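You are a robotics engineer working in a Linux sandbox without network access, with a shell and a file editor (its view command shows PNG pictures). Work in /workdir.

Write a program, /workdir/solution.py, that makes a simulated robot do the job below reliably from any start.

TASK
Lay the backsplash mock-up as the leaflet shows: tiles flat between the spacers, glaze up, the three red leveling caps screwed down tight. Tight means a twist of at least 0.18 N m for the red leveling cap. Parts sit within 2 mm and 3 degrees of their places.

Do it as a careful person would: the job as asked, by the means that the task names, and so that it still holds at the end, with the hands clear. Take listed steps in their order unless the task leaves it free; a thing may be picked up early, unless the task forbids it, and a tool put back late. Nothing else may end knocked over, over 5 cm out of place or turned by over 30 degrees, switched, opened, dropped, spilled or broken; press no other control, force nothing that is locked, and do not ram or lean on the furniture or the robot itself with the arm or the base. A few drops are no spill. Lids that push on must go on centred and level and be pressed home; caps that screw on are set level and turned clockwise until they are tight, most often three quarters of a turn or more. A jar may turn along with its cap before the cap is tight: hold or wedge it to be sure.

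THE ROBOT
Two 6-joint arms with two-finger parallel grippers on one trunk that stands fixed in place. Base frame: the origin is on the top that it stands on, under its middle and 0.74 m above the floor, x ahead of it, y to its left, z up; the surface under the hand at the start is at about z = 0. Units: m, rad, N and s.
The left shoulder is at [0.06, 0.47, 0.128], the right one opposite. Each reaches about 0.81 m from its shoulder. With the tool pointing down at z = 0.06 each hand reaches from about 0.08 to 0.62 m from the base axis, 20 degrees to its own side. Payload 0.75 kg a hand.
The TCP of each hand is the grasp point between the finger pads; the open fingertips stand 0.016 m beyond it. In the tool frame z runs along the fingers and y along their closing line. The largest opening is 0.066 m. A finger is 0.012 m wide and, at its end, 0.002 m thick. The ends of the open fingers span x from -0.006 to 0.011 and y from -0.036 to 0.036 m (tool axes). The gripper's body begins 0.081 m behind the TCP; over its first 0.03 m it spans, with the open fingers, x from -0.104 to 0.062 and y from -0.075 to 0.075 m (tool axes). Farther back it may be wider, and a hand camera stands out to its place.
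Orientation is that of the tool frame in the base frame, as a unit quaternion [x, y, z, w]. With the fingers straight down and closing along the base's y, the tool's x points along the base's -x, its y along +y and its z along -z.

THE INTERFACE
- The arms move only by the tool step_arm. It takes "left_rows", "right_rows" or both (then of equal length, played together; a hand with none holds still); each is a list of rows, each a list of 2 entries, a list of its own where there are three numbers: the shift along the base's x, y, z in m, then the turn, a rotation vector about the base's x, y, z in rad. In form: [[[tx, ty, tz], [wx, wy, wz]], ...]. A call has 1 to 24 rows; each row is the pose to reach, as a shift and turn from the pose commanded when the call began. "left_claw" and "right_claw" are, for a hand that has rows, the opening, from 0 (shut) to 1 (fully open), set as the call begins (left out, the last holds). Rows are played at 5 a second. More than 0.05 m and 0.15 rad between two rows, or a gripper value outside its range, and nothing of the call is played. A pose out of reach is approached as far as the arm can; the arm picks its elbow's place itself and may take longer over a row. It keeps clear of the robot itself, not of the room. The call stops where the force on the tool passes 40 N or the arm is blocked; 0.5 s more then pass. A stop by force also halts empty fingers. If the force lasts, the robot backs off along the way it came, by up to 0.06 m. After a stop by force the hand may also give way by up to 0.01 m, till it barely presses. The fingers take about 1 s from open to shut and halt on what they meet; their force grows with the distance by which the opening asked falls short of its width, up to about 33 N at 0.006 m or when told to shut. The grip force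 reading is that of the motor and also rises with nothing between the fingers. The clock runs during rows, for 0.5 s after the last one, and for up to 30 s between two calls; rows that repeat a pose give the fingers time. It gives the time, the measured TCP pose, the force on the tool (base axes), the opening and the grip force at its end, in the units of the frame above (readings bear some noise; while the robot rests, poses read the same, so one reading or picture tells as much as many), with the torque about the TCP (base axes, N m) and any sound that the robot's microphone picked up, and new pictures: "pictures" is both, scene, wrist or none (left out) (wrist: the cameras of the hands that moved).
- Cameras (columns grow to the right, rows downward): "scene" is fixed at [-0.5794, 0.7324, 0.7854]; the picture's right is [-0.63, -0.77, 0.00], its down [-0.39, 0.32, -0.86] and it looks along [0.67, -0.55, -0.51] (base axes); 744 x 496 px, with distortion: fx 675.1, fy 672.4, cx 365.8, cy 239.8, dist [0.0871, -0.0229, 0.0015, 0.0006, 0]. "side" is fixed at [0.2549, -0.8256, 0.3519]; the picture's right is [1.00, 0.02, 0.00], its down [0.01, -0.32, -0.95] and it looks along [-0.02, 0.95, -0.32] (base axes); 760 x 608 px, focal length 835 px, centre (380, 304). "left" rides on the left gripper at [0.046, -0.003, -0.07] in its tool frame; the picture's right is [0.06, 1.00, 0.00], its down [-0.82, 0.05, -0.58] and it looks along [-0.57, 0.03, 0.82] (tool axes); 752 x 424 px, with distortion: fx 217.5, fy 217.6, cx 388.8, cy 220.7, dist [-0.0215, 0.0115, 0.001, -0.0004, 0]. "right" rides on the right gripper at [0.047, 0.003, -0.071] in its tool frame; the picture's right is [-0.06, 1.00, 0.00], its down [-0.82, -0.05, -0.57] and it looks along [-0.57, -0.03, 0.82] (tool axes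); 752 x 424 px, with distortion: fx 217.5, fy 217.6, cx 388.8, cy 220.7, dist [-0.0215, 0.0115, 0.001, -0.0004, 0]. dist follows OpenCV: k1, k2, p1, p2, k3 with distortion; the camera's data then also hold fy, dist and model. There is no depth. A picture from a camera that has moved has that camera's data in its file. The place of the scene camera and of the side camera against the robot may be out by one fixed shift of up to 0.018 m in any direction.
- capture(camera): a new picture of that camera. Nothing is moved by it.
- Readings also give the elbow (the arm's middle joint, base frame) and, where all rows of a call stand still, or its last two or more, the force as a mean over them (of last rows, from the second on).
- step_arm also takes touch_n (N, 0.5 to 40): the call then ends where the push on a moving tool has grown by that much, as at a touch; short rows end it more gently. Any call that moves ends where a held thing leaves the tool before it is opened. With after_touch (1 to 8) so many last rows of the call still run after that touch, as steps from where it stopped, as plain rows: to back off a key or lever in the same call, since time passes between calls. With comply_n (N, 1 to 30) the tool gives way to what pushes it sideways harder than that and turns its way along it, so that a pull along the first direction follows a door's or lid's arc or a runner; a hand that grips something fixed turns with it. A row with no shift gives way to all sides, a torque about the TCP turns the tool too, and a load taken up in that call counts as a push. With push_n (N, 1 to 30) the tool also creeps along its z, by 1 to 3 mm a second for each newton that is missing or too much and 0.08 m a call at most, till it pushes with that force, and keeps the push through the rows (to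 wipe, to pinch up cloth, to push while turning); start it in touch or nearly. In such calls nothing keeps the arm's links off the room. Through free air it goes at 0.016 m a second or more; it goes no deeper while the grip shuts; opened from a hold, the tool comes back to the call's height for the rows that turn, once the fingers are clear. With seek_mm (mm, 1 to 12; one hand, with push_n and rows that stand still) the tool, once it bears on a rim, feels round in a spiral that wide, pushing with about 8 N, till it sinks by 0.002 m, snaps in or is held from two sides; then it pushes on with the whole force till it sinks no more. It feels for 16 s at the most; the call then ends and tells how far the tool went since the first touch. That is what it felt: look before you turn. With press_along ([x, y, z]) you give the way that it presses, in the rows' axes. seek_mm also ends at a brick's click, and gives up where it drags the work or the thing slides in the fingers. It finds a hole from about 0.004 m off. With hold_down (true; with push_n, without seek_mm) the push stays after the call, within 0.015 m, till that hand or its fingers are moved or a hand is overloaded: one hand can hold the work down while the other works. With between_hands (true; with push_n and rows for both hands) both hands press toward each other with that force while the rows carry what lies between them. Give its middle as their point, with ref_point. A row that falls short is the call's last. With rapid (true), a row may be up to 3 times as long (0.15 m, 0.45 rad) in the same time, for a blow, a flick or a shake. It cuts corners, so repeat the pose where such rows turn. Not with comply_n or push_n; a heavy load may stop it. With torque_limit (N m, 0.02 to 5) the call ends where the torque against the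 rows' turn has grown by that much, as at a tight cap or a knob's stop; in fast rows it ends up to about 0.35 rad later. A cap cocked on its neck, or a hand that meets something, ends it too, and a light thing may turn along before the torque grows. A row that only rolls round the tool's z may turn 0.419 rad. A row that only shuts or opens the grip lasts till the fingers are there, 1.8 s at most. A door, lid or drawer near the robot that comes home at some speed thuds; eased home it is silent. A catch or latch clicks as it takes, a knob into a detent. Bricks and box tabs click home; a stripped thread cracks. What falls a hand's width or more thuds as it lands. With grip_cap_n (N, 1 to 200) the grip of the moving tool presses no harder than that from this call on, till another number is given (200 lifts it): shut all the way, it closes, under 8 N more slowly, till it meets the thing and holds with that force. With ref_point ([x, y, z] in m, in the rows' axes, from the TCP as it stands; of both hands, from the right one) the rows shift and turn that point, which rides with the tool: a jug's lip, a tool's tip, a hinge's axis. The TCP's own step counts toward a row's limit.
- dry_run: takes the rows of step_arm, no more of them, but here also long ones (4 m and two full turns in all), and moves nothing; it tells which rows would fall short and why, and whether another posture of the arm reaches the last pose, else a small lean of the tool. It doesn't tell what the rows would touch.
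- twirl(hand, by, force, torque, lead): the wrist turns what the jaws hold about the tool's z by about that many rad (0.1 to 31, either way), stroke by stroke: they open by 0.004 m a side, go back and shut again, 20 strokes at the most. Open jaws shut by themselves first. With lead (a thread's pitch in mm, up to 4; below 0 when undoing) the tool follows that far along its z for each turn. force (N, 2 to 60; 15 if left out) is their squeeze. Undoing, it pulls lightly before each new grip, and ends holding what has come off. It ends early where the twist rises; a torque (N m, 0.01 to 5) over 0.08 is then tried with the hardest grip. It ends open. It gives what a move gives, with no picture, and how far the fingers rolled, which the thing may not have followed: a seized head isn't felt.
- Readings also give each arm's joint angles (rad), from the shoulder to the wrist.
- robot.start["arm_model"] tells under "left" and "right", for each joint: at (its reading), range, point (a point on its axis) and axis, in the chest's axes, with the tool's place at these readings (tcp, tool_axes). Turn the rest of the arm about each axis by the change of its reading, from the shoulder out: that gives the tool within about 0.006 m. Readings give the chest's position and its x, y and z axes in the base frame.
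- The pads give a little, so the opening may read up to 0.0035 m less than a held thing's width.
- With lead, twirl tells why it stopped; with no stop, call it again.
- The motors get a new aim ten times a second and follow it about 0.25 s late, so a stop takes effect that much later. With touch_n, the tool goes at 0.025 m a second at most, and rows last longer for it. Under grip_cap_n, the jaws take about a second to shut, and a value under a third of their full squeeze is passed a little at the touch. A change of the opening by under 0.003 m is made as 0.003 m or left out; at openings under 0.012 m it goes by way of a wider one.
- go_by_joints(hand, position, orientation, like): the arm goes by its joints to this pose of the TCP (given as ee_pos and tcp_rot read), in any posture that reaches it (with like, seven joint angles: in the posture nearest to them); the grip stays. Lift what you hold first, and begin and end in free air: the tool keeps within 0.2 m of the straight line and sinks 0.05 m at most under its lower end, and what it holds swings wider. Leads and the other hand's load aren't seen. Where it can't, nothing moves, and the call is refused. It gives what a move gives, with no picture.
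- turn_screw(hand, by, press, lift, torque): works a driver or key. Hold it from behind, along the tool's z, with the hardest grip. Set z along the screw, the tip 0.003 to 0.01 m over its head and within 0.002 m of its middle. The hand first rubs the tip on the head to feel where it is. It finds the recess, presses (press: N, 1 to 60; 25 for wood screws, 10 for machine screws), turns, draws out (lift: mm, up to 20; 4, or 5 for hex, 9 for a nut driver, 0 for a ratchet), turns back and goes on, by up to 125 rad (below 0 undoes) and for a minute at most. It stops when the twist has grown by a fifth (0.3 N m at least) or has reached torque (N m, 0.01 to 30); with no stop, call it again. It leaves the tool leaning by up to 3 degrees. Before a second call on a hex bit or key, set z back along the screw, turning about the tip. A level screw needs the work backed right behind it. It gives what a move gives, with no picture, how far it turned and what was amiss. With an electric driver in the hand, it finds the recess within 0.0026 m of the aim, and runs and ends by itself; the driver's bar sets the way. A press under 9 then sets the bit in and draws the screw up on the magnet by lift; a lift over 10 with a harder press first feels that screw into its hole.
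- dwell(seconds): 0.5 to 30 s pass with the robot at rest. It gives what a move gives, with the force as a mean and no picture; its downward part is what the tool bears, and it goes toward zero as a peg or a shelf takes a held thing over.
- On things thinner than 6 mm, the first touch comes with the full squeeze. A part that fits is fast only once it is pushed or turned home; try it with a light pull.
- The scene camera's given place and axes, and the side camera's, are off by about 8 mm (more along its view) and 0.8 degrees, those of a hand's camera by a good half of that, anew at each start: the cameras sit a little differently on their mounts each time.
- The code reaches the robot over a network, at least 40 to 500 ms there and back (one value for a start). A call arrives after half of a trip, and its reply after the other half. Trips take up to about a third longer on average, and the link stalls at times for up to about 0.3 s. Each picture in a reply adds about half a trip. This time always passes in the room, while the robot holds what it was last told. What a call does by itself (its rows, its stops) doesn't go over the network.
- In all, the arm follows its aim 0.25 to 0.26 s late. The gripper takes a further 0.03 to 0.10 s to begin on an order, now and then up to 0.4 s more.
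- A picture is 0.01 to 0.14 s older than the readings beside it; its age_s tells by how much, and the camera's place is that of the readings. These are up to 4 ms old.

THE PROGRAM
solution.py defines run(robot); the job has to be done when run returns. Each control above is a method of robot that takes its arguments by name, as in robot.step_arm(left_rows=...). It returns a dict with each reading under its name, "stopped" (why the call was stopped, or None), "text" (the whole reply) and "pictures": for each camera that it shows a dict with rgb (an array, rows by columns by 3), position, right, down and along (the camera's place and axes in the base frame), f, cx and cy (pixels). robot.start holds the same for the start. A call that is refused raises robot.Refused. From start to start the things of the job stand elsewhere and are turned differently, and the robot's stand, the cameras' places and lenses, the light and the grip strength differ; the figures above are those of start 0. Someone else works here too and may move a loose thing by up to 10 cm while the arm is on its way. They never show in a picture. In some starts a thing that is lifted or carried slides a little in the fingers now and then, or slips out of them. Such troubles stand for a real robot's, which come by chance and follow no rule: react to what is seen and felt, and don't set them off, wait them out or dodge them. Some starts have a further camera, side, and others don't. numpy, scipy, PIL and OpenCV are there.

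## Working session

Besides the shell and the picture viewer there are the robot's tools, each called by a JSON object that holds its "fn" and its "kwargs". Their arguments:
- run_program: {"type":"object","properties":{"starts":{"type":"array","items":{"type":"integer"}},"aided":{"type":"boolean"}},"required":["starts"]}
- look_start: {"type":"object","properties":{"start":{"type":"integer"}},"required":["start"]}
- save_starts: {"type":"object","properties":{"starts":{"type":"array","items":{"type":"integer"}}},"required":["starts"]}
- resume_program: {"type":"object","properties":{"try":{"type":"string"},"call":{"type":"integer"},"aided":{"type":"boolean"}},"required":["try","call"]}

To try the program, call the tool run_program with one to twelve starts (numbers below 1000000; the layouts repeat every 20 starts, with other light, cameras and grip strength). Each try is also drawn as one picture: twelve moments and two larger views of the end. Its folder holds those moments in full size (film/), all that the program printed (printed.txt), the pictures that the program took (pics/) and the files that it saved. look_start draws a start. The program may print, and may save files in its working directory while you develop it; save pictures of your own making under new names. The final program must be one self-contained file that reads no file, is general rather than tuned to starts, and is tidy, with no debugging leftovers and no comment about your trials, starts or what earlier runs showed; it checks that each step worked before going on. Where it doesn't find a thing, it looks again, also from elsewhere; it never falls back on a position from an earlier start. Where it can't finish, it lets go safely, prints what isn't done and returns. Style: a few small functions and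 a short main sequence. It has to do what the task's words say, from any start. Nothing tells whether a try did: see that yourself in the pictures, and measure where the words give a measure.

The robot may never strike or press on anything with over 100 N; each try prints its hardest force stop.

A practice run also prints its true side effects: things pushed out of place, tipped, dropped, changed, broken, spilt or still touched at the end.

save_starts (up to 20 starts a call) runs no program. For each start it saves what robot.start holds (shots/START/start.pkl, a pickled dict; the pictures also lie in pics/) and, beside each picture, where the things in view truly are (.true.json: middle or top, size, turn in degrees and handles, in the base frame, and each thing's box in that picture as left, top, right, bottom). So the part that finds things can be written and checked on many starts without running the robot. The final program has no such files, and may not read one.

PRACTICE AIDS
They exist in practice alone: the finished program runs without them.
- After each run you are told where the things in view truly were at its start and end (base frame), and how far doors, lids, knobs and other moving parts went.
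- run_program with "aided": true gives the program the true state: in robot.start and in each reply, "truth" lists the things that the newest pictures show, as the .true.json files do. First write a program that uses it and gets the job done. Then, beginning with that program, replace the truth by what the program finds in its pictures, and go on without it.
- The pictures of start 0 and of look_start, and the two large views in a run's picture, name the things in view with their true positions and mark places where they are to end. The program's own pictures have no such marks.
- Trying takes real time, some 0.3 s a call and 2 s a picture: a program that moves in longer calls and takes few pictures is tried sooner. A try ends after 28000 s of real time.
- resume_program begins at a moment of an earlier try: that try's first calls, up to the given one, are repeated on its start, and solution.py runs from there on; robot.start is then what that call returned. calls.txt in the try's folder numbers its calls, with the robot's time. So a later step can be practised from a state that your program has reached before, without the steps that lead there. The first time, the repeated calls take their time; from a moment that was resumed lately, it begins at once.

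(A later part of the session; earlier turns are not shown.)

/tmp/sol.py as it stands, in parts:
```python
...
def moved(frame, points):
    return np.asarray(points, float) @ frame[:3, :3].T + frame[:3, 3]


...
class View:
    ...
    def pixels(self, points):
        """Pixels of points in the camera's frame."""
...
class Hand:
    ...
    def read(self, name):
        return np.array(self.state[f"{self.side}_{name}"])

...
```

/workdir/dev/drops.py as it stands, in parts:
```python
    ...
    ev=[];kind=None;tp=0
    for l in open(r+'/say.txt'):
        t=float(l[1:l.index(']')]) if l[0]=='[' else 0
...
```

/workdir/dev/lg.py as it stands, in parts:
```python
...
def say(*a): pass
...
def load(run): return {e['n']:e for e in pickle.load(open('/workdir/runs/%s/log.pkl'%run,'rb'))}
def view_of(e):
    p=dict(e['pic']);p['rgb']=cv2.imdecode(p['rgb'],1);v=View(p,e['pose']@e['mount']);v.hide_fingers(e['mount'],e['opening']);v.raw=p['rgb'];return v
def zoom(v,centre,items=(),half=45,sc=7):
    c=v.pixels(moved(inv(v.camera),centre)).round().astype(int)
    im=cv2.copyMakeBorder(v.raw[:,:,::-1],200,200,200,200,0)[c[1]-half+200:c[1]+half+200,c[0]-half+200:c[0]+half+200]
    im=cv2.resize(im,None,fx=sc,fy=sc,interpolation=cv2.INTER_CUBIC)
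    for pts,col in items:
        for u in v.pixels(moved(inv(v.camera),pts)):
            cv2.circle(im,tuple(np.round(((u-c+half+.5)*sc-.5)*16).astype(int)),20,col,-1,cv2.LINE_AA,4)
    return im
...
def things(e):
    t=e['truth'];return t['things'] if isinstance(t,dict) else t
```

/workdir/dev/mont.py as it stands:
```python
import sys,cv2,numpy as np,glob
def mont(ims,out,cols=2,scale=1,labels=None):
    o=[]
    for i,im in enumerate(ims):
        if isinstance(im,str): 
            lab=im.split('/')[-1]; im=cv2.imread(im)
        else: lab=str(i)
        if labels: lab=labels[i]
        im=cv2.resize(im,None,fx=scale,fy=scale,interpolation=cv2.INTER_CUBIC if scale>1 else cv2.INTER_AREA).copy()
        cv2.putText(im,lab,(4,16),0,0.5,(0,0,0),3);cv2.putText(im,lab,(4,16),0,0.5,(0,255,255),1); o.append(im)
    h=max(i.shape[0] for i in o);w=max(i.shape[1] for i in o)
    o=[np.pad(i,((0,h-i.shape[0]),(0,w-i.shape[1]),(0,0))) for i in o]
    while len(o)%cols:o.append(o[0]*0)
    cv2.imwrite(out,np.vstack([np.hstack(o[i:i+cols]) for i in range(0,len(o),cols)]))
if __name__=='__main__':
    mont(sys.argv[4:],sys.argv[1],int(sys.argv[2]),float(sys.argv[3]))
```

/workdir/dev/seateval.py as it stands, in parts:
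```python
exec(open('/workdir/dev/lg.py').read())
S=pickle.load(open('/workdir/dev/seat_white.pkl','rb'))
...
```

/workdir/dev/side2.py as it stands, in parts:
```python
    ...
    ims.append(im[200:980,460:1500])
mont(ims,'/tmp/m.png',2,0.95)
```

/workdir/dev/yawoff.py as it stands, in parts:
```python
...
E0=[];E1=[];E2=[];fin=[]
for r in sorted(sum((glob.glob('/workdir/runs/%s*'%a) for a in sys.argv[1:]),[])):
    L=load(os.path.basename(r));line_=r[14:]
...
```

{"fn": "run_program", "kwargs": {"starts": [1040,1041,1042,1045,1046,1047,1048,1049,1050,1051], "aided": true}}

```text
start 1040: the program ran to its end; ended at 1337 s after 825 calls; force stops 0; side effects: none; picture: runs/043_start1040/film.png
truly, at the start (base frame, m): tile backer board middle [0.29, 0.007, 0.032], turned -94.0 degrees; white field tile middle [0.226, 0.373, 0.021], turned -92.0 degrees; white field tile middle [0.222, 0.241, 0.021], turned -92.0 degrees; white field tile middle [0.303, 0.238, 0.021], turned -92.0 degrees; white field tile middle [0.39, 0.367, 0.021], turned -92.0 degrees; green accent tile middle [0.308, 0.37, 0.021], turned -92.0 degrees; green half tile middle [0.337, -0.251, 0.021], turned 140.0 degrees; green half tile middle [0.341, -0.326, 0.021], turned -96.0 degrees; red leveling cap middle [0.269, -0.203, 0.026], turned -96.0 degrees; red leveling cap middle [0.261, -0.274, 0.026], turned -96.0 degrees; red leveling cap middle [0.253, -0.346, 0.026], turned -96.0 degrees; small tile carrier middle [0.306, -0.279, 0.008], turned -96.0 degrees; black accent tile middle [0.385, 0.235, 0.021], turned -92.0 degrees; wide tile carrier middle [0.306, 0.304, 0.008], turned -92.0 degrees; tile leaflet middle [0.56, -0.038, 0.133], turned -86.0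 degrees; orange crew t-shirt middle [0.507, -0.418, 0.044], its own corners (two of the hem, then the upper outer ends) [[0.413, -0.425, 0.003], [0.517, -0.399, 0.002], [0.426, -0.546, 0.012], [0.438, -0.358, 0.001]], the middle of its top edge [0.617, -0.449, 0.005], 12% lying open
truly, at the end (base frame, m): tile backer board middle [0.29, 0.007, 0.032], turned -94.0 degrees; white field tile middle [0.247, 0.061, 0.035], turned -93.0 degrees; white field tile middle [0.343, -0.047, 0.035], turned -94.0 degrees; white field tile middle [0.241, -0.041, 0.035], turned -94.0 degrees; white field tile middle [0.349, 0.054, 0.035], turned -93.0 degrees; green accent tile middle [0.295, 0.007, 0.035], turned -93.0 degrees; green half tile middle [0.3, 0.082, 0.035], turned -3.0 degrees; green half tile middle [0.291, -0.07, 0.035], turned 176.0 degrees; red leveling cap middle [0.27, -0.203, 0.026], turned -96.0 degrees; red leveling cap middle [0.262, -0.275, 0.026], turned -96.0 degrees; red leveling cap middle [0.254, -0.346, 0.026], turned -96.0 degrees; small tile carrier middle [0.307, -0.28, 0.008], turned -96.0 degrees; wide tile carrier middle [0.306, 0.304, 0.008], turned -92.0 degrees; black accent tile middle [0.385, 0.235, 0.021], turned -92.0 degrees; orange crew t-shirt middle [0.507, -0.418, 0.044], its own corners (two of the hem, then the upper outer ends) [[0.413, -0.425, 0.003], [0.517, -0.399, 0.002], [0.426, -0.546, 0.012], [0.438, -0.358, 0.001]], the middle of its top edge [0.617, -0.449, 0.005], 12% lying open; tile leaflet middle [0.56, -0.038, 0.133], turned -86.0 degrees

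start 1041: the program ran to its end; ended at 742 s after 409 calls; force stops 0; side effects: none; picture: runs/043_start1041/film.png
truly, at the start (base frame, m): tile backer board middle [0.329, 0.011, 0.032], turned -93.0 degrees; white field tile middle [0.268, 0.366, 0.021], turned -90.0 degrees; white field tile middle [0.268, 0.234, 0.021], turned -90.0 degrees; white field tile middle [0.35, 0.234, 0.021], turned -90.0 degrees; white field tile middle [0.432, 0.366, 0.021], turned -90.0 degrees; green accent tile middle [0.35, 0.366, 0.021], turned -90.0 degrees; green half tile middle [0.374, -0.253, 0.021], turned -97.0 degrees; green half tile middle [0.364, -0.339, 0.021], turned -97.0 degrees; red leveling cap middle [0.293, -0.215, 0.026], turned -97.0 degrees; red leveling cap middle [0.284, -0.286, 0.026], turned -97.0 degrees; red leveling cap middle [0.276, -0.357, 0.026], turned -97.0 degrees; small tile carrier middle [0.329, -0.291, 0.008], turned -97.0 degrees; black accent tile middle [0.432, 0.234, 0.021], turned -90.0 degrees; wide tile carrier middle [0.35, 0.3, 0.008], turned -90.0 degrees; tile leaflet middle [0.583, 0.024, 0.133], turned -90.0 degrees; orange crew t-shirt middle [0.557, -0.418, 0.044], its own corners (two of the hem, then the upper outer ends) [[0.463, -0.425, 0.003], [0.567, -0.399, 0.002], [0.476, -0.546, 0.012], [0.488, -0.358, 0.001]], the middle of its top edge [0.667, -0.449, 0.005], 12% lying open
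truly, at the end (base frame, m): tile backer board middle [0.329, 0.011, 0.032], turned -93.0 degrees; white field tile middle [0.268, 0.366, 0.021], turned -90.0 degrees; white field tile middle [0.318, 0.173, 0.03], turned -89.0 degrees; white field tile middle [0.382, -0.042, 0.035], turned -93.0 degrees; white field tile middle [0.387, 0.06, 0.035], turned -93.0 degrees; green accent tile middle [0.368, 0.208, 0.026], turned -65.0 degrees; green half tile middle [0.374, -0.253, 0.021], turned -97.0 degrees; green half tile middle [0.364, -0.339, 0.021], turned -97.0 degrees; red leveling cap middle [0.293, -0.215, 0.026], turned -97.0 degrees; red leveling cap middle [0.284, -0.286, 0.026], turned -97.0 degrees; red leveling cap middle [0.276, -0.357, 0.026], turned -97.0 degrees; small tile carrier middle [0.329, -0.291, 0.008], turned -97.0 degrees; wide tile carrier middle [0.35, 0.3, 0.008], turned -90.0 degrees; black accent tile middle [0.432, 0.234, 0.021], turned -90.0 degrees; orange crew t-shirt middle [0.557, -0.418, 0.044], its own corners (two of the hem, then the upper outer ends) [[0.463, -0.425, 0.003], [0.567, -0.399, 0.002], [0.476, -0.546, 0.012], [0.488, -0.358, 0.001]], the middle of its top edge [0.667, -0.449, 0.005], 12% lying open; tile leaflet middle [0.583, 0.024, 0.133], turned -90.0 degrees
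Not done: green accent tile, green half tile, green half tile, white tile, white tile, leveling cap, leveling cap, leveling cap - the green accent tile is not where it was seen

start 1042: the program ran to its end; ended at 995 s after 616 calls; force stops 0; side effects: none; picture: runs/043_start1042/film.png
truly, at the start (base frame, m): tile backer board middle [0.317, -0.005, 0.032], turned 176.0 degrees; white field tile middle [0.277, 0.362, 0.021], turned -91.0 degrees; white field tile middle [0.275, 0.23, 0.021], turned -91.0 degrees; white field tile middle [0.357, 0.229, 0.021], turned -91.0 degrees; white field tile middle [0.441, 0.361, 0.021], turned -91.0 degrees; green accent tile middle [0.359, 0.361, 0.021], turned -91.0 degrees; green half tile middle [0.376, -0.229, 0.021], turned -86.0 degrees; green half tile middle [0.382, -0.315, 0.021], turned -86.0 degrees; red leveling cap middle [0.289, -0.206, 0.026], turned -86.0 degrees; red leveling cap middle [0.294, -0.278, 0.026], turned -86.0 degrees; red leveling cap middle [0.28, -0.364, 0.026], turned 78.0 degrees; black accent tile middle [0.439, 0.229, 0.021], turned -91.0 degrees; small tile carrier middle [0.339, -0.275, 0.008], turned -86.0 degrees; wide tile carrier middle [0.358, 0.295, 0.008], turned -91.0 degrees; tile leaflet middle [0.609, 0.056, 0.133], turned -88.0 degrees; orange crew t-shirt middle [0.557, -0.418, 0.044], its own corners (two of the hem, then the upper outer ends) [[0.463, -0.425, 0.003], [0.567, -0.399, 0.002], [0.476, -0.546, 0.012], [0.488, -0.358, 0.001]], the middle of its top edge [0.667, -0.449, 0.005], 12% lying open
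truly, at the end (base frame, m): tile backer board middle [0.317, -0.005, 0.032], turned 176.0 degrees; white field tile middle [0.274, 0.361, 0.021], turned -90.0 degrees; white field tile middle [0.364, -0.065, 0.035], turned -5.0 degrees; white field tile middle [0.291, 0.135, 0.005], turned -1.0 degrees; white field tile middle [0.262, -0.057, 0.035], turned -4.0 degrees; green accent tile middle [0.317, -0.01, 0.035], turned -5.0 degrees; green half tile middle [0.402, -0.136, 0.021], turned -4.0 degrees; green half tile middle [0.393, -0.016, 0.035], turned 86.0 degrees; red leveling cap middle [0.289, -0.206, 0.026], turned -86.0 degrees; red leveling cap middle [0.294, -0.278, 0.026], turned -86.0 degrees; red leveling cap middle [0.28, -0.364, 0.026], turned 78.0 degrees; small tile carrier middle [0.339, -0.275, 0.008], turned -86.0 degrees; wide tile carrier middle [0.356, 0.295, 0.008], turned -90.0 degrees; black accent tile middle [0.438, 0.229, 0.021], turned -90.0 degrees; orange crew t-shirt middle [0.557, -0.418, 0.044], its own corners (two of the hem, then the upper outer ends) [[0.463, -0.425, 0.003], [0.567, -0.399, 0.002], [0.476, -0.546, 0.012], [0.488, -0.358, 0.001]], the middle of its top edge [0.667, -0.449, 0.005], 12% lying open; tile leaflet middle [0.609, 0.056, 0.133], turned -88.0 degrees
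Not done: green half tile, white tile, white tile, leveling cap, leveling cap, leveling cap - no loose green half tile is to be seen within reach

start 1045: the program ran to its end; ended at 890 s after 573 calls; force stops 0; side effects: none; picture: runs/043_start1045/film.png
truly, at the start (base frame, m): tile backer board middle [0.295, -0.005, 0.032], turned 169.0 degrees; white field tile middle [0.276, 0.366, 0.021], turned -90.0 degrees; white field tile middle [0.276, 0.234, 0.021], turned -90.0 degrees; white field tile middle [0.358, 0.234, 0.021], turned -90.0 degrees; white field tile middle [0.44, 0.367, 0.021], turned -90.0 degrees; green accent tile middle [0.358, 0.366, 0.021], turned -90.0 degrees; green half tile middle [0.352, -0.262, 0.021], turned -80.0 degrees; green half tile middle [0.376, -0.335, 0.021], turned -151.0 degrees; red leveling cap middle [0.263, -0.249, 0.026], turned -80.0 degrees; red leveling cap middle [0.286, -0.302, 0.026], turned 159.0 degrees; red leveling cap middle [0.289, -0.39, 0.026], turned -80.0 degrees; black accent tile middle [0.44, 0.235, 0.021], turned -90.0 degrees; wide tile carrier middle [0.358, 0.3, 0.008], turned -90.0 degrees; tile leaflet middle [0.601, 0.023, 0.133], turned -88.0 degrees; small tile carrier middle [0.32, -0.312, 0.008], turned -80.0 degrees; orange crew t-shirt middle [0.557, -0.418, 0.044], its own corners (two of the hem, then the upper outer ends) [[0.463, -0.425, 0.003], [0.567, -0.399, 0.002], [0.476, -0.546, 0.012], [0.488, -0.358, 0.001]], the middle of its top edge [0.667, -0.449, 0.005], 12% lying open
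truly, at the end (base frame, m): tile backer board middle [0.295, -0.005, 0.032], turned 169.0 degrees; white field tile middle [0.235, -0.051, 0.035], turned 169.0 degrees; white field tile middle [0.334, -0.07, 0.035], turned -11.0 degrees; white field tile middle [0.287, 0.137, 0.027], turned 23.0 degrees; white field tile middle [0.439, 0.367, 0.021], turned -89.0 degrees; green accent tile middle [0.294, -0.01, 0.035], turned -11.0 degrees; green half tile middle [0.369, -0.025, 0.035], turned -100.0 degrees; green half tile middle [0.278, -0.149, 0.005], turned -34.0 degrees; red leveling cap middle [0.257, -0.249, 0.026], turned -81.0 degrees; red leveling cap middle [0.279, -0.302, 0.026], turned 158.0 degrees; red leveling cap middle [0.28, -0.391, 0.026], turned -81.0 degrees; small tile carrier middle [0.313, -0.313, 0.008], turned -81.0 degrees; wide tile carrier middle [0.358, 0.3, 0.008], turned -89.0 degrees; black accent tile middle [0.44, 0.235, 0.021], turned -89.0 degrees; orange crew t-shirt middle [0.557, -0.418, 0.044], its own corners (two of the hem, then the upper outer ends) [[0.463, -0.425, 0.003], [0.567, -0.399, 0.002], [0.476, -0.546, 0.012], [0.488, -0.358, 0.001]], the middle of its top edge [0.667, -0.449, 0.005], 12% lying open; tile leaflet middle [0.601, 0.023, 0.133], turned -88.0 degrees
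Not done: green half tile, white tile, white tile, leveling cap, leveling cap, leveling cap - no loose green half tile is to be seen within reach

start 1046: the program ran to its end; ended at 1031 s after 661 calls; force stops 0; side effects: none; picture: runs/043_start1046/film.png
truly, at the start (base frame, m): tile backer board middle [0.324, -0.01, 0.032], turned -91.0 degrees; white field tile middle [0.268, 0.366, 0.021], turned -90.0 degrees; white field tile middle [0.268, 0.234, 0.021], turned -90.0 degrees; white field tile middle [0.35, 0.234, 0.021], turned -90.0 degrees; white field tile middle [0.432, 0.366, 0.021], turned -90.0 degrees; green accent tile middle [0.35, 0.366, 0.021], turned -90.0 degrees; green half tile middle [0.368, -0.25, 0.021], turned -85.0 degrees; green half tile middle [0.376, -0.336, 0.021], turned -85.0 degrees; red leveling cap middle [0.288, -0.218, 0.026], turned -75.0 degrees; red leveling cap middle [0.287, -0.301, 0.026], turned -85.0 degrees; red leveling cap middle [0.283, -0.391, 0.026], turned -138.0 degrees; small tile carrier middle [0.332, -0.297, 0.008], turned -85.0 degrees; black accent tile middle [0.432, 0.234, 0.021], turned -90.0 degrees; tile leaflet middle [0.593, 0.007, 0.133], turned -88.0 degrees; wide tile carrier middle [0.35, 0.3, 0.008], turned -90.0 degrees; orange crew t-shirt middle [0.557, -0.418, 0.044], its own corners (two of the hem, then the upper outer ends) [[0.463, -0.425, 0.003], [0.567, -0.399, 0.002], [0.476, -0.546, 0.012], [0.488, -0.358, 0.001]], the middle of its top edge [0.667, -0.449, 0.005], 12% lying open
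truly, at the end (base frame, m): tile backer board middle [0.324, -0.01, 0.032], turned -91.0 degrees; white field tile middle [0.381, 0.04, 0.035], turned -92.0 degrees; white field tile middle [0.27, 0.135, 0.034], turned -74.0 degrees; white field tile middle [0.379, -0.063, 0.035], turned -91.0 degrees; white field tile middle [0.433, 0.369, 0.021], turned -92.0 degrees; green accent tile middle [0.329, -0.01, 0.035], turned -91.0 degrees; green half tile middle [0.283, -0.082, 0.046], turned 153.0 degrees; green half tile middle [0.331, 0.066, 0.035], turned 179.0 degrees; red leveling cap middle [0.287, -0.218, 0.026], turned -75.0 degrees; red leveling cap middle [0.287, -0.301, 0.026], turned -85.0 degrees; red leveling cap middle [0.283, -0.391, 0.026], turned -138.0 degrees; small tile carrier middle [0.332, -0.297, 0.008], turned -85.0 degrees; wide tile carrier middle [0.349, 0.306, 0.008], turned -92.0 degrees; black accent tile middle [0.429, 0.237, 0.021], turned -92.0 degrees; orange crew t-shirt middle [0.557, -0.418, 0.044], its own corners (two of the hem, then the upper outer ends) [[0.463, -0.425, 0.003], [0.567, -0.399, 0.002], [0.476, -0.546, 0.012], [0.488, -0.358, 0.001]], the middle of its top edge [0.667, -0.449, 0.005], 12% lying open; tile leaflet middle [0.593, 0.007, 0.133], turned -88.0 degrees
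Not done: green half tile, white tile, white tile, leveling cap, leveling cap, leveling cap - no loose green half tile is to be seen within reach

start 1047: the program ran to its end; ended at 643 s after 424 calls; force stops 0; side effects: none; picture: runs/043_start1047/film.png
truly, at the start (base frame, m): tile backer board middle [0.298, -0.008, 0.032], turned 173.0 degrees; white field tile middle [0.271, 0.366, 0.021], turned -93.0 degrees; white field tile middle [0.264, 0.234, 0.021], turned -93.0 degrees; white field tile middle [0.346, 0.23, 0.021], turned -93.0 degrees; white field tile middle [0.435, 0.357, 0.021], turned -93.0 degrees; green accent tile middle [0.353, 0.362, 0.021], turned -93.0 degrees; green half tile middle [0.384, -0.225, 0.021], turned -81.0 degrees; green half tile middle [0.397, -0.31, 0.021], turned -81.0 degrees; red leveling cap middle [0.296, -0.21, 0.026], turned -81.0 degrees; red leveling cap middle [0.317, -0.265, 0.026], turned 4.0 degrees; red leveling cap middle [0.318, -0.352, 0.026], turned -81.0 degrees; black accent tile middle [0.428, 0.226, 0.021], turned -93.0 degrees; small tile carrier middle [0.351, -0.274, 0.008], turned -81.0 degrees; wide tile carrier middle [0.349, 0.296, 0.008], turned -93.0 degrees; tile leaflet middle [0.596, -0.025, 0.133], turned -88.0 degrees; orange crew t-shirt middle [0.557, -0.418, 0.044], its own corners (two of the hem, then the upper outer ends) [[0.463, -0.425, 0.003], [0.567, -0.399, 0.002], [0.476, -0.546, 0.012], [0.488, -0.358, 0.001]], the middle of its top edge [0.667, -0.449, 0.005], 12% lying open
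truly, at the end (base frame, m): tile backer board middle [0.298, -0.008, 0.032], turned 173.0 degrees; white field tile middle [0.271, 0.366, 0.021], turned -93.0 degrees; white field tile middle [0.273, 0.191, 0.019], turned -52.0 degrees; white field tile middle [0.341, -0.071, 0.035], turned 173.0 degrees; white field tile middle [0.24, -0.057, 0.035], turned -7.0 degrees; green accent tile middle [0.307, 0.116, 0.029], turned 48.0 degrees; green half tile middle [0.384, -0.225, 0.021], turned -81.0 degrees; green half tile middle [0.397, -0.31, 0.021], turned -81.0 degrees; red leveling cap middle [0.296, -0.21, 0.026], turned -81.0 degrees; red leveling cap middle [0.317, -0.265, 0.026], turned 4.0 degrees; red leveling cap middle [0.318, -0.352, 0.026], turned -81.0 degrees; wide tile carrier middle [0.349, 0.296, 0.008], turned -93.0 degrees; small tile carrier middle [0.351, -0.274, 0.008], turned -81.0 degrees; black accent tile middle [0.428, 0.226, 0.021], turned -93.0 degrees; orange crew t-shirt middle [0.557, -0.418, 0.044], its own corners (two of the hem, then the upper outer ends) [[0.463, -0.425, 0.003], [0.567, -0.399, 0.002], [0.476, -0.546, 0.012], [0.488, -0.358, 0.001]], the middle of its top edge [0.667, -0.449, 0.005], 12% lying open; tile leaflet middle [0.596, -0.025, 0.133], turned -88.0 degrees
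Not done: green accent tile, green half tile, green half tile, white tile, white tile, leveling cap, leveling cap, leveling cap - no loose green accent tile is to be seen within reach

start 1048: the program ran to its end; ended at 1019 s after 677 calls; force stops 0; side effects: none; picture: runs/043_start1048/film.png
truly, at the start (base frame, m): tile backer board middle [0.311, 0.004, 0.032], turned -168.0 degrees; white field tile middle [0.27, 0.364, 0.021], turned -87.0 degrees; white field tile middle [0.277, 0.232, 0.021], turned -87.0 degrees; white field tile middle [0.359, 0.237, 0.021], turned -87.0 degrees; white field tile middle [0.433, 0.374, 0.021], turned -87.0 degrees; green accent tile middle [0.351, 0.369, 0.021], turned -87.0 degrees; green half tile middle [0.379, -0.231, 0.021], turned -105.0 degrees; green half tile middle [0.376, -0.321, 0.021], turned -81.0 degrees; red leveling cap middle [0.274, -0.22, 0.026], turned -81.0 degrees; red leveling cap middle [0.285, -0.292, 0.026], turned -81.0 degrees; red leveling cap middle [0.297, -0.363, 0.026], turned -81.0 degrees; black accent tile middle [0.441, 0.242, 0.021], turned -87.0 degrees; small tile carrier middle [0.33, -0.285, 0.008], turned -81.0 degrees; wide tile carrier middle [0.355, 0.303, 0.008], turned -87.0 degrees; tile leaflet middle [0.605, -0.016, 0.133], turned -88.0 degrees; orange crew t-shirt middle [0.557, -0.418, 0.044], its own corners (two of the hem, then the upper outer ends) [[0.463, -0.425, 0.003], [0.567, -0.399, 0.002], [0.476, -0.546, 0.012], [0.488, -0.358, 0.001]], the middle of its top edge [0.667, -0.449, 0.005], 12% lying open
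truly, at the end (base frame, m): tile backer board middle [0.311, 0.004, 0.032], turned -168.0 degrees; white field tile middle [0.373, -0.04, 0.035], turned 12.0 degrees; white field tile middle [0.217, 0.129, 0.005], turned 19.0 degrees; white field tile middle [0.354, 0.237, 0.021], turned -88.0 degrees; white field tile middle [0.273, -0.061, 0.035], turned 12.0 degrees; green accent tile middle [0.312, 0.0, 0.035], turned 12.0 degrees; green half tile middle [0.252, -0.177, 0.012], turned 126.0 degrees; green half tile middle [0.387, 0.015, 0.035], turned 103.0 degrees; red leveling cap middle [0.274, -0.22, 0.026], turned -81.0 degrees; red leveling cap middle [0.285, -0.292, 0.026], turned -81.0 degrees; red leveling cap middle [0.297, -0.363, 0.026], turned -81.0 degrees; small tile carrier middle [0.33, -0.285, 0.008], turned -81.0 degrees; wide tile carrier middle [0.356, 0.303, 0.008], turned -87.0 degrees; black accent tile middle [0.442, 0.242, 0.021], turned -87.0 degrees; orange crew t-shirt middle [0.557, -0.418, 0.044], its own corners (two of the hem, then the upper outer ends) [[0.463, -0.425, 0.003], [0.567, -0.399, 0.002], [0.476, -0.546, 0.012], [0.488, -0.358, 0.001]], the middle of its top edge [0.667, -0.449, 0.005], 12% lying open; tile leaflet middle [0.605, -0.016, 0.133], turned -88.0 degrees
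Not done: green half tile, white tile, white tile, leveling cap, leveling cap, leveling cap - no loose green half tile is to be seen within reach

start 1049: the program ran to its end; ended at 1298 s after 738 calls; force stops 0; side effects: none; picture: runs/043_start1049/film.png
truly, at the start (base frame, m): tile backer board middle [0.325, 0.018, 0.032], turned -90.0 degrees; white field tile middle [0.282, 0.373, 0.021], turned -92.0 degrees; white field tile middle [0.276, 0.241, 0.021], turned -92.0 degrees; white field tile middle [0.358, 0.238, 0.021], turned -92.0 degrees; white field tile middle [0.446, 0.366, 0.021], turned -92.0 degrees; green accent tile middle [0.364, 0.37, 0.021], turned -92.0 degrees; green half tile middle [0.396, -0.229, 0.021], turned 136.0 degrees; green half tile middle [0.385, -0.33, 0.021], turned -88.0 degrees; red leveling cap middle [0.31, -0.208, 0.026], turned -86.0 degrees; red leveling cap middle [0.3, -0.271, 0.026], turned -113.0 degrees; red leveling cap middle [0.301, -0.362, 0.026], turned -88.0 degrees; small tile carrier middle [0.344, -0.288, 0.008], turned -88.0 degrees; black accent tile middle [0.44, 0.234, 0.021], turned -92.0 degrees; wide tile carrier middle [0.361, 0.304, 0.008], turned -92.0 degrees; tile leaflet middle [0.623, 0.041, 0.133], turned -90.0 degrees; orange crew t-shirt middle [0.557, -0.418, 0.044], its own corners (two of the hem, then the upper outer ends) [[0.463, -0.425, 0.003], [0.567, -0.399, 0.002], [0.476, -0.546, 0.012], [0.488, -0.358, 0.001]], the middle of its top edge [0.667, -0.449, 0.005], 12% lying open
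truly, at the end (base frame, m): tile backer board middle [0.325, 0.018, 0.032], turned -90.0 degrees; white field tile middle [0.298, 0.156, 0.036], turned -45.0 degrees; white field tile middle [0.382, 0.069, 0.035], turned -90.0 degrees; white field tile middle [0.381, -0.033, 0.035], turned -90.0 degrees; white field tile middle [0.279, -0.033, 0.035], turned -90.0 degrees; green accent tile middle [0.33, 0.018, 0.035], turned -90.0 degrees; green half tile middle [0.33, -0.058, 0.035], turned -90.0 degrees; green half tile middle [0.331, 0.095, 0.035], turned 180.0 degrees; red leveling cap middle [0.31, -0.208, 0.026], turned -86.0 degrees; red leveling cap middle [0.3, -0.271, 0.026], turned -113.0 degrees; red leveling cap middle [0.301, -0.362, 0.026], turned -88.0 degrees; small tile carrier middle [0.344, -0.288, 0.008], turned -88.0 degrees; wide tile carrier middle [0.359, 0.305, 0.008], turned -92.0 degrees; black accent tile middle [0.439, 0.236, 0.021], turned -92.0 degrees; orange crew t-shirt middle [0.557, -0.418, 0.044], its own corners (two of the hem, then the upper outer ends) [[0.463, -0.425, 0.003], [0.567, -0.399, 0.002], [0.476, -0.546, 0.012], [0.488, -0.358, 0.001]], the middle of its top edge [0.667, -0.449, 0.005], 12% lying open; tile leaflet middle [0.623, 0.041, 0.133], turned -90.0 degrees
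Not done: white tile, leveling cap, leveling cap, leveling cap - no loose white tile is to be seen within reach

start 1050: the program ran to its end; ended at 909 s after 565 calls; force stops 0; side effects: none; picture: runs/043_start1050/film.png
truly, at the start (base frame, m): tile backer board middle [0.334, 0.006, 0.032], turned 2.0 degrees; white field tile middle [0.268, 0.366, 0.021], turned -90.0 degrees; white field tile middle [0.268, 0.234, 0.021], turned -90.0 degrees; white field tile middle [0.35, 0.234, 0.021], turned -90.0 degrees; white field tile middle [0.432, 0.366, 0.021], turned -90.0 degrees; green accent tile middle [0.35, 0.366, 0.021], turned -90.0 degrees; green half tile middle [0.392, -0.232, 0.021], turned 15.0 degrees; green half tile middle [0.391, -0.307, 0.021], turned -81.0 degrees; red leveling cap middle [0.29, -0.206, 0.026], turned -81.0 degrees; red leveling cap middle [0.301, -0.277, 0.026], turned -81.0 degrees; red leveling cap middle [0.311, -0.348, 0.026], turned -81.0 degrees; small tile carrier middle [0.345, -0.271, 0.008], turned -81.0 degrees; black accent tile middle [0.432, 0.234, 0.021], turned -90.0 degrees; wide tile carrier middle [0.35, 0.3, 0.008], turned -90.0 degrees; orange crew t-shirt middle [0.557, -0.418, 0.044], its own corners (two of the hem, then the upper outer ends) [[0.463, -0.425, 0.003], [0.567, -0.399, 0.002], [0.476, -0.546, 0.012], [0.488, -0.358, 0.001]], the middle of its top edge [0.667, -0.449, 0.005], 12% lying open; tile leaflet middle [0.619, -0.003, 0.133], turned -89.0 degrees
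truly, at the end (base frame, m): tile backer board middle [0.334, 0.006, 0.032], turned 2.0 degrees; white field tile middle [0.281, 0.06, 0.035], turned 2.0 degrees; white field tile middle [0.382, 0.064, 0.035], turned 2.0 degrees; white field tile middle [0.32, 0.15, 0.01], turned 12.0 degrees; white field tile middle [0.432, 0.366, 0.021], turned -90.0 degrees; green accent tile middle [0.333, 0.012, 0.035], turned 2.0 degrees; green half tile middle [0.274, -0.032, 0.051], turned -26.0 degrees; green half tile middle [0.409, 0.015, 0.035], turned 92.0 degrees; red leveling cap middle [0.298, -0.199, 0.026], turned -84.0 degrees; red leveling cap middle [0.306, -0.271, 0.026], turned -84.0 degrees; red leveling cap middle [0.314, -0.342, 0.026], turned -84.0 degrees; wide tile carrier middle [0.35, 0.3, 0.008], turned -90.0 degrees; small tile carrier middle [0.351, -0.266, 0.008], turned -84.0 degrees; black accent tile middle [0.432, 0.234, 0.021], turned -90.0 degrees; orange crew t-shirt middle [0.557, -0.418, 0.044], its own corners (two of the hem, then the upper outer ends) [[0.463, -0.425, 0.003], [0.567, -0.399, 0.002], [0.476, -0.546, 0.012], [0.488, -0.358, 0.001]], the middle of its top edge [0.667, -0.449, 0.005], 12% lying open
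Not done: green half tile, white tile, white tile, leveling cap, leveling cap, leveling cap - no loose green half tile is to be seen within reach

start 1051: the program ran to its end; ended at 663 s after 423 calls; force stops 0; side effects: none; picture: runs/043_start1051/film.png
truly, at the start (base frame, m): tile backer board middle [0.292, 0.017, 0.032], turned -92.0 degrees; white field tile middle [0.268, 0.366, 0.021], turned -90.0 degrees; white field tile middle [0.268, 0.234, 0.021], turned -90.0 degrees; white field tile middle [0.35, 0.234, 0.021], turned -90.0 degrees; white field tile middle [0.432, 0.366, 0.021], turned -90.0 degrees; green accent tile middle [0.35, 0.366, 0.021], turned -90.0 degrees; green half tile middle [0.382, -0.267, 0.021], turned 82.0 degrees; green half tile middle [0.377, -0.334, 0.021], turned -91.0 degrees; red leveling cap middle [0.295, -0.218, 0.026], turned -91.0 degrees; red leveling cap middle [0.293, -0.29, 0.026], turned -91.0 degrees; red leveling cap middle [0.292, -0.362, 0.026], turned -91.0 degrees; black accent tile middle [0.432, 0.234, 0.021], turned -90.0 degrees; wide tile carrier middle [0.35, 0.3, 0.008], turned -90.0 degrees; small tile carrier middle [0.338, -0.291, 0.008], turned -91.0 degrees; tile leaflet middle [0.594, -0.005, 0.133], turned -94.0 degrees; orange crew t-shirt middle [0.557, -0.418, 0.044], its own corners (two of the hem, then the upper outer ends) [[0.463, -0.425, 0.003], [0.567, -0.399, 0.002], [0.476, -0.546, 0.012], [0.488, -0.358, 0.001]], the middle of its top edge [0.667, -0.449, 0.005], 12% lying open
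truly, at the end (base frame, m): tile backer board middle [0.292, 0.017, 0.032], turned -92.0 degrees; white field tile middle [0.268, 0.366, 0.021], turned -90.0 degrees; white field tile middle [0.346, -0.037, 0.035], turned -92.0 degrees; white field tile middle [0.35, 0.065, 0.035], turned -92.0 degrees; white field tile middle [0.432, 0.366, 0.021], turned -90.0 degrees; green accent tile middle [0.337, 0.157, 0.035], turned -34.0 degrees; green half tile middle [0.382, -0.267, 0.021], turned 82.0 degrees; green half tile middle [0.377, -0.334, 0.021], turned -91.0 degrees; red leveling cap middle [0.295, -0.218, 0.026], turned -91.0 degrees; red leveling cap middle [0.293, -0.29, 0.026], turned -91.0 degrees; red leveling cap middle [0.292, -0.362, 0.026], turned -91.0 degrees; wide tile carrier middle [0.35, 0.3, 0.008], turned -90.0 degrees; small tile carrier middle [0.338, -0.291, 0.008], turned -91.0 degrees; black accent tile middle [0.432, 0.234, 0.021], turned -90.0 degrees; orange crew t-shirt middle [0.557, -0.418, 0.044], its own corners (two of the hem, then the upper outer ends) [[0.463, -0.425, 0.003], [0.567, -0.399, 0.002], [0.476, -0.546, 0.012], [0.488, -0.358, 0.001]], the middle of its top edge [0.667, -0.449, 0.005], 12% lying open; tile leaflet middle [0.594, -0.005, 0.133], turned -94.0 degrees
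Not done: green accent tile, green half tile, green half tile, white tile, white tile, leveling cap, leveling cap, leveling cap - no loose green accent tile is to be seen within reach
```

```bash
cd /workdir && cat > dev/ends.py <<'E'
exec(open('/workdir/dev/lg.py').read())
import glob,os,re
for r in sorted(glob.glob('/workdir/runs/%s*'%sys.argv[1])):
    L=load(os.path.basename(r)); print(r[14:], open(r+'/printed.txt').read().strip()[-70:])
    lines=open(r+'/say.txt').read().splitlines()
    ev=[(float(l[1:l.index(']')]),l) for l in lines if 'FORCED' in l]
    for i,(t,l) in enumerate(ev):
        t1=ev[i+1][0] if i+1<len(ev) else 1e9
        kind=re.search(r'DROP (.*?) 0\.',l).group(1)
        def th(e): return [x for x in (things(e) or []) if kind.split()[0] in x['name'] and kind.split()[-2] in x['name'].replace('field','white') and x['name'].endswith('tile')]
        bef=[tuple(x['centre']) for e in L.values() if t-120<e['t']<t for x in th(e)]
        aft=[(tuple(int(c*1000) for c in x['centre']),x['yaw'],x.get('tilt')) for e in L.values() if t+3<e['t']<t+45 for x in th(e) if all(norm(np.subtract(x['centre'],b))>.004 for b in bef)]
        tr=[re.sub(r'the |tile |green |white |accent |half ','',x.split('TROUBLE')[1]).strip()[:28] for x in lines if 'TROUBLE' in x and t+1<float(x[1:x.index(']')])<t1-1]
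        print('  ',int(t),kind,aft[:1],tr)
E
python dev/ends.py 043
```

```text
043_start1040 
   49 white tile [((297, 201, 21), -82.0, 17)] ['is not where it was seen', 'is not where it was seen']
   335 white tile [((379, 167, 34), -46.0, 3)] []
   486 green accent tile [((314, 294, 23), -72.0, 3)] ['does not come up with hand']
   666 green half tile [((268, -85, 40), 62.0, 0)] []
   853 green half tile [((302, -154, 26), -118.0, 25)] ['is not where it was seen']
   1067 white tile [((242, 13, 42), -78.0, 5)] []
   1208 white tile [((256, 158, 33), -61.0, 13)] []
043_start1041 ing cap, leveling cap - the green accent tile is not where it was seen
   61 white tile [((316, 99, 40), -48.0, 0)] []
   273 white tile [((318, 173, 30), -89.0, 14)] ['is not where it was seen']
   497 green accent tile [((368, 208, 26), -65.0, 15)] ['is not where it was seen', 'is not where it was seen', 'is not where it was seen', 'is not where it was seen', 'is not where it was seen']
043_start1042 ap, leveling cap - no loose green half tile is to be seen within reach
   50 white tile [((276, 168, 16), -57.0, 12)] []
   239 white tile [((291, 135, 5), -1.0, 0)] []
   432 green accent tile [((323, 87, 38), 48.0, 8)] []
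   549 green half tile [((402, -136, 21), -4.0, 50)] ['no loose is to be seen withi', 'no loose is to be seen withi', 'no loose is to be seen withi', 'no loose is to be seen withi', 'no loose is to be seen withi', 'no loose is to be seen withi']
043_start1045 ap, leveling cap - no loose green half tile is to be seen within reach
   51 white tile [((287, 136, 27), 23.0, 17)] []
   238 white tile [((238, 73, 47), 37.0, 8)] []
   390 green accent tile [((362, 311, 21), -30.0, 0)] []
   501 green half tile [((363, -204, 14), -106.0, 0)] []
   640 green half tile [((278, -149, 5), -34.0, 180)] ['no loose is to be seen withi', 'no loose is to be seen withi', 'no loose is to be seen withi', 'no loose is to be seen withi', 'no loose is to be seen withi']
043_start1046 ap, leveling cap - no loose green half tile is to be seen within reach
   52 white tile [((276, 130, 38), -68.0, 39)] []
   256 white tile [((294, 323, 20), -79.0, 7)] []
   378 green accent tile [((356, 169, 28), -38.0, 10)] []
   497 green half tile [((287, -72, 53), 155.0, 47)] ['is not in fingers', 'no loose is to be seen withi', 'no loose is to be seen withi', 'no loose is to be seen withi', 'no loose is to be seen withi', 'no loose is to be seen withi', 'no loose is to be seen withi']
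043_start1047 , leveling cap - no loose green accent tile is to be seen within reach
   52 white tile [((266, 95, 37), 30.0, 8)] []
   222 white tile [((273, 191, 19), -52.0, 16)] []
   378 green accent tile [((307, 116, 29), 48.0, 27)] ['no loose is to be seen withi', 'no loose is to be seen withi', 'no loose is to be seen withi', 'no loose is to be seen withi', 'no loose is to be seen withi']
043_start1048 ap, leveling cap - no loose green half tile is to be seen within reach
   49 white tile [((217, 129, 5), 19.0, 0)] []
   243 white tile [((319, 232, 27), -92.0, 14)] []
   431 green accent tile [((356, 326, 24), -56.0, 10)] []
   585 green half tile [((252, -177, 12), 126.0, 167)] ['no loose is to be seen withi', 'no loose is to be seen withi', 'no loose is to be seen withi', 'no loose is to be seen withi', 'no loose is to be seen withi', 'no loose is to be seen withi']
043_start1049 ing cap, leveling cap - no loose white tile is to be seen within reach
   54 white tile [((325, 148, 36), -74.0, 8)] []
   231 white tile [((288, 231, 21), -91.0, 0)] []
   400 green accent tile [((368, 282, 21), -65.0, 0)] []
   536 green half tile [((301, -65, 40), -28.0, 0)] []
   851 white tile [((361, 134, 41), -26.0, 14)] []
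   980 white tile [((298, 156, 36), -45.0, 25)] ['no loose is to be seen withi', 'no loose is to be seen withi', 'no loose is to be seen withi', 'no loose is to be seen withi', 'no loose is to be seen withi']
043_start1050 ap, leveling cap - no loose green half tile is to be seen within reach
   52 white tile [((287, 208, 24), -63.0, 9)] []
   163 white tile [((320, 150, 10), 13.0, 9)] []
   320 green accent tile [((362, 283, 23), -32.0, 11)] []
   443 green half tile [((274, -32, 51), -26.0, 50)] ['no loose is to be seen withi', 'no loose is to be seen withi', 'no loose is to be seen withi', 'no loose is to be seen withi', 'no loose is to be seen withi', 'no loose is to be seen withi']
043_start1051 , leveling cap - no loose green accent tile is to be seen within reach
   50 white tile [((259, 130, 39), -68.0, 8)] []
   243 white tile [((358, 99, 40), -76.0, 0)] []
   385 green accent tile [((337, 157, 35), -34.0, 18)] ['no loose is to be seen withi', 'no loose is to be seen withi', 'no loose is to be seen withi', 'no loose is to be seen withi', 'no loose is to be seen withi']
```

```bash
cd /workdir && cat dev/lg.py; cat > dev/tilted.py <<'E'
exec(open('/workdir/dev/lg.py').read())
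import glob,os,re,pickle
out=[]
for r in sorted(sum((glob.glob('/workdir/runs/%s*'%a) for a in sys.argv[1:]),[])):
    L=load(os.path.basename(r)); seen={}
    for e in L.values():
        for x in things(e) or []:
            if x['name'].endswith('tile') and 'black' not in x['name'] and (x.get('tilt') or 0)>=8 and e['opening']>60:
                key=(x['name'],tuple(np.round(np.array(x['centre'])*1000/4)))
                k2=(e['side'],tuple(np.round(e['pose'][:3,3]/25)))
                if k2 in seen.setdefault(key,set()): continue
                seen[key].add(k2)
                if e['fits'] and e['fits'][0][0]=='board': continue
                out.append((r[14:],e,x))
pickle.dump(out,open('/workdir/dev/tilted.pkl','wb')); print(len(out))
E
python dev/tilted.py 043
```

```text
import sys,pickle,importlib.util,cv2,numpy as np
src=open('/workdir/dev/p1.py').read()+open('/workdir/dev/p2.py').read()+open('/workdir/dev/p3.py').read()
exec(compile(src,'sol','exec'))
sys.path.insert(0,'/workdir/dev')
from mont import mont
np.set_printoptions(suppress=True, linewidth=200, precision=1, floatmode='fixed')
def say(*a): pass
def six(T): return np.r_[T[:3, 3], np.degrees(turn_of(T @ flat(yaw=-yaw_of(T))))[:2], np.degrees(yaw_of(T))]
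KINDS={k.name:k for k in (WHITE,ACCENT,HALF,CAP)}
def load(run): return {e['n']:e for e in pickle.load(open('/workdir/runs/%s/log.pkl'%run,'rb'))}
def view_of(e):
    p=dict(e['pic']);p['rgb']=cv2.imdecode(p['rgb'],1);v=View(p,e['pose']@e['mount']);v.hide_fingers(e['mount'],e['opening']);v.raw=p['rgb'];return v
def zoom(v,centre,items=(),half=45,sc=7):
    c=v.pixels(moved(inv(v.camera),centre)).round().astype(int)
    im=cv2.copyMakeBorder(v.raw[:,:,::-1],200,200,200,200,0)[c[1]-half+200:c[1]+half+200,c[0]-half+200:c[0]+half+200]
    im=cv2.resize(im,None,fx=sc,fy=sc,interpolation=cv2.INTER_CUBIC)
    for pts,col in items:
        for u in v.pixels(moved(inv(v.camera),pts)):
            cv2.circle(im,tuple(np.round(((u-c+half+.5)*sc-.5)*16).astype(int)),20,col,-1,cv2.LINE_AA,4)
    return im
def circle(T,r,z,n=40):
    a=np.arange(n)*2*np.pi/n;return moved(T,np.c_[r*np.cos(a),r*np.sin(a),z+0*a])
def things(e):
    t=e['truth'];return t['things'] if isinstance(t,dict) else t
334
```

```bash
cd /workdir && cat > dev/tilted2.py <<'E'
exec(open('/workdir/dev/lg.py').read())
D=pickle.load(open('/workdir/dev/tilted.pkl','rb'))
groups={}
for r,e,x in D:
    groups.setdefault((r,x['name'],tuple(np.round(np.array(x['centre'])*1000/6)),round(x['tilt']/4)),[]).append((e,x))
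ims=[]
for k,g in groups.items():
    if g[0][1]['tilt']<15: continue
    row=[]
    def vis(e,x):
        v=view_of(e); c=np.array(x['centre'])*1000; p=moved(inv(v.camera),c)
        u=v.pixels(p); return p[2]>0 and 20<u[0]<730 and 15<u[1]<410 and v.free[int(u[1]),int(u[0])]>0, norm(p)
    g=[(vis(e,x)[1],e,x) for e,x in g if vis(e,x)[0]]
    g.sort(key=lambda t:t[0])
    for d,e,x in ([g[0],g[len(g)//2]] if len(g)>1 else g):
        im=zoom(view_of(e),np.array(x['centre'])*1000,half=int(16000/d)//2*2 if d>120 else 130,sc=2)
        im=cv2.resize(im,(220,220),interpolation=cv2.INTER_AREA); cv2.putText(im,'%s #%d %d d%d'%(k[0][-4:],e['n'],x['tilt'],d),(2,12),0,.42,(255,0,0),1); ims.append(im)
while len(ims)%6: ims.append(0*ims[0])
cv2.imwrite('/tmp/m.png',np.vstack([np.hstack(ims[i:i+6]) for i in range(0,len(ims),6)]))
E
python dev/tilted2.py
```

```text
(no output)
```

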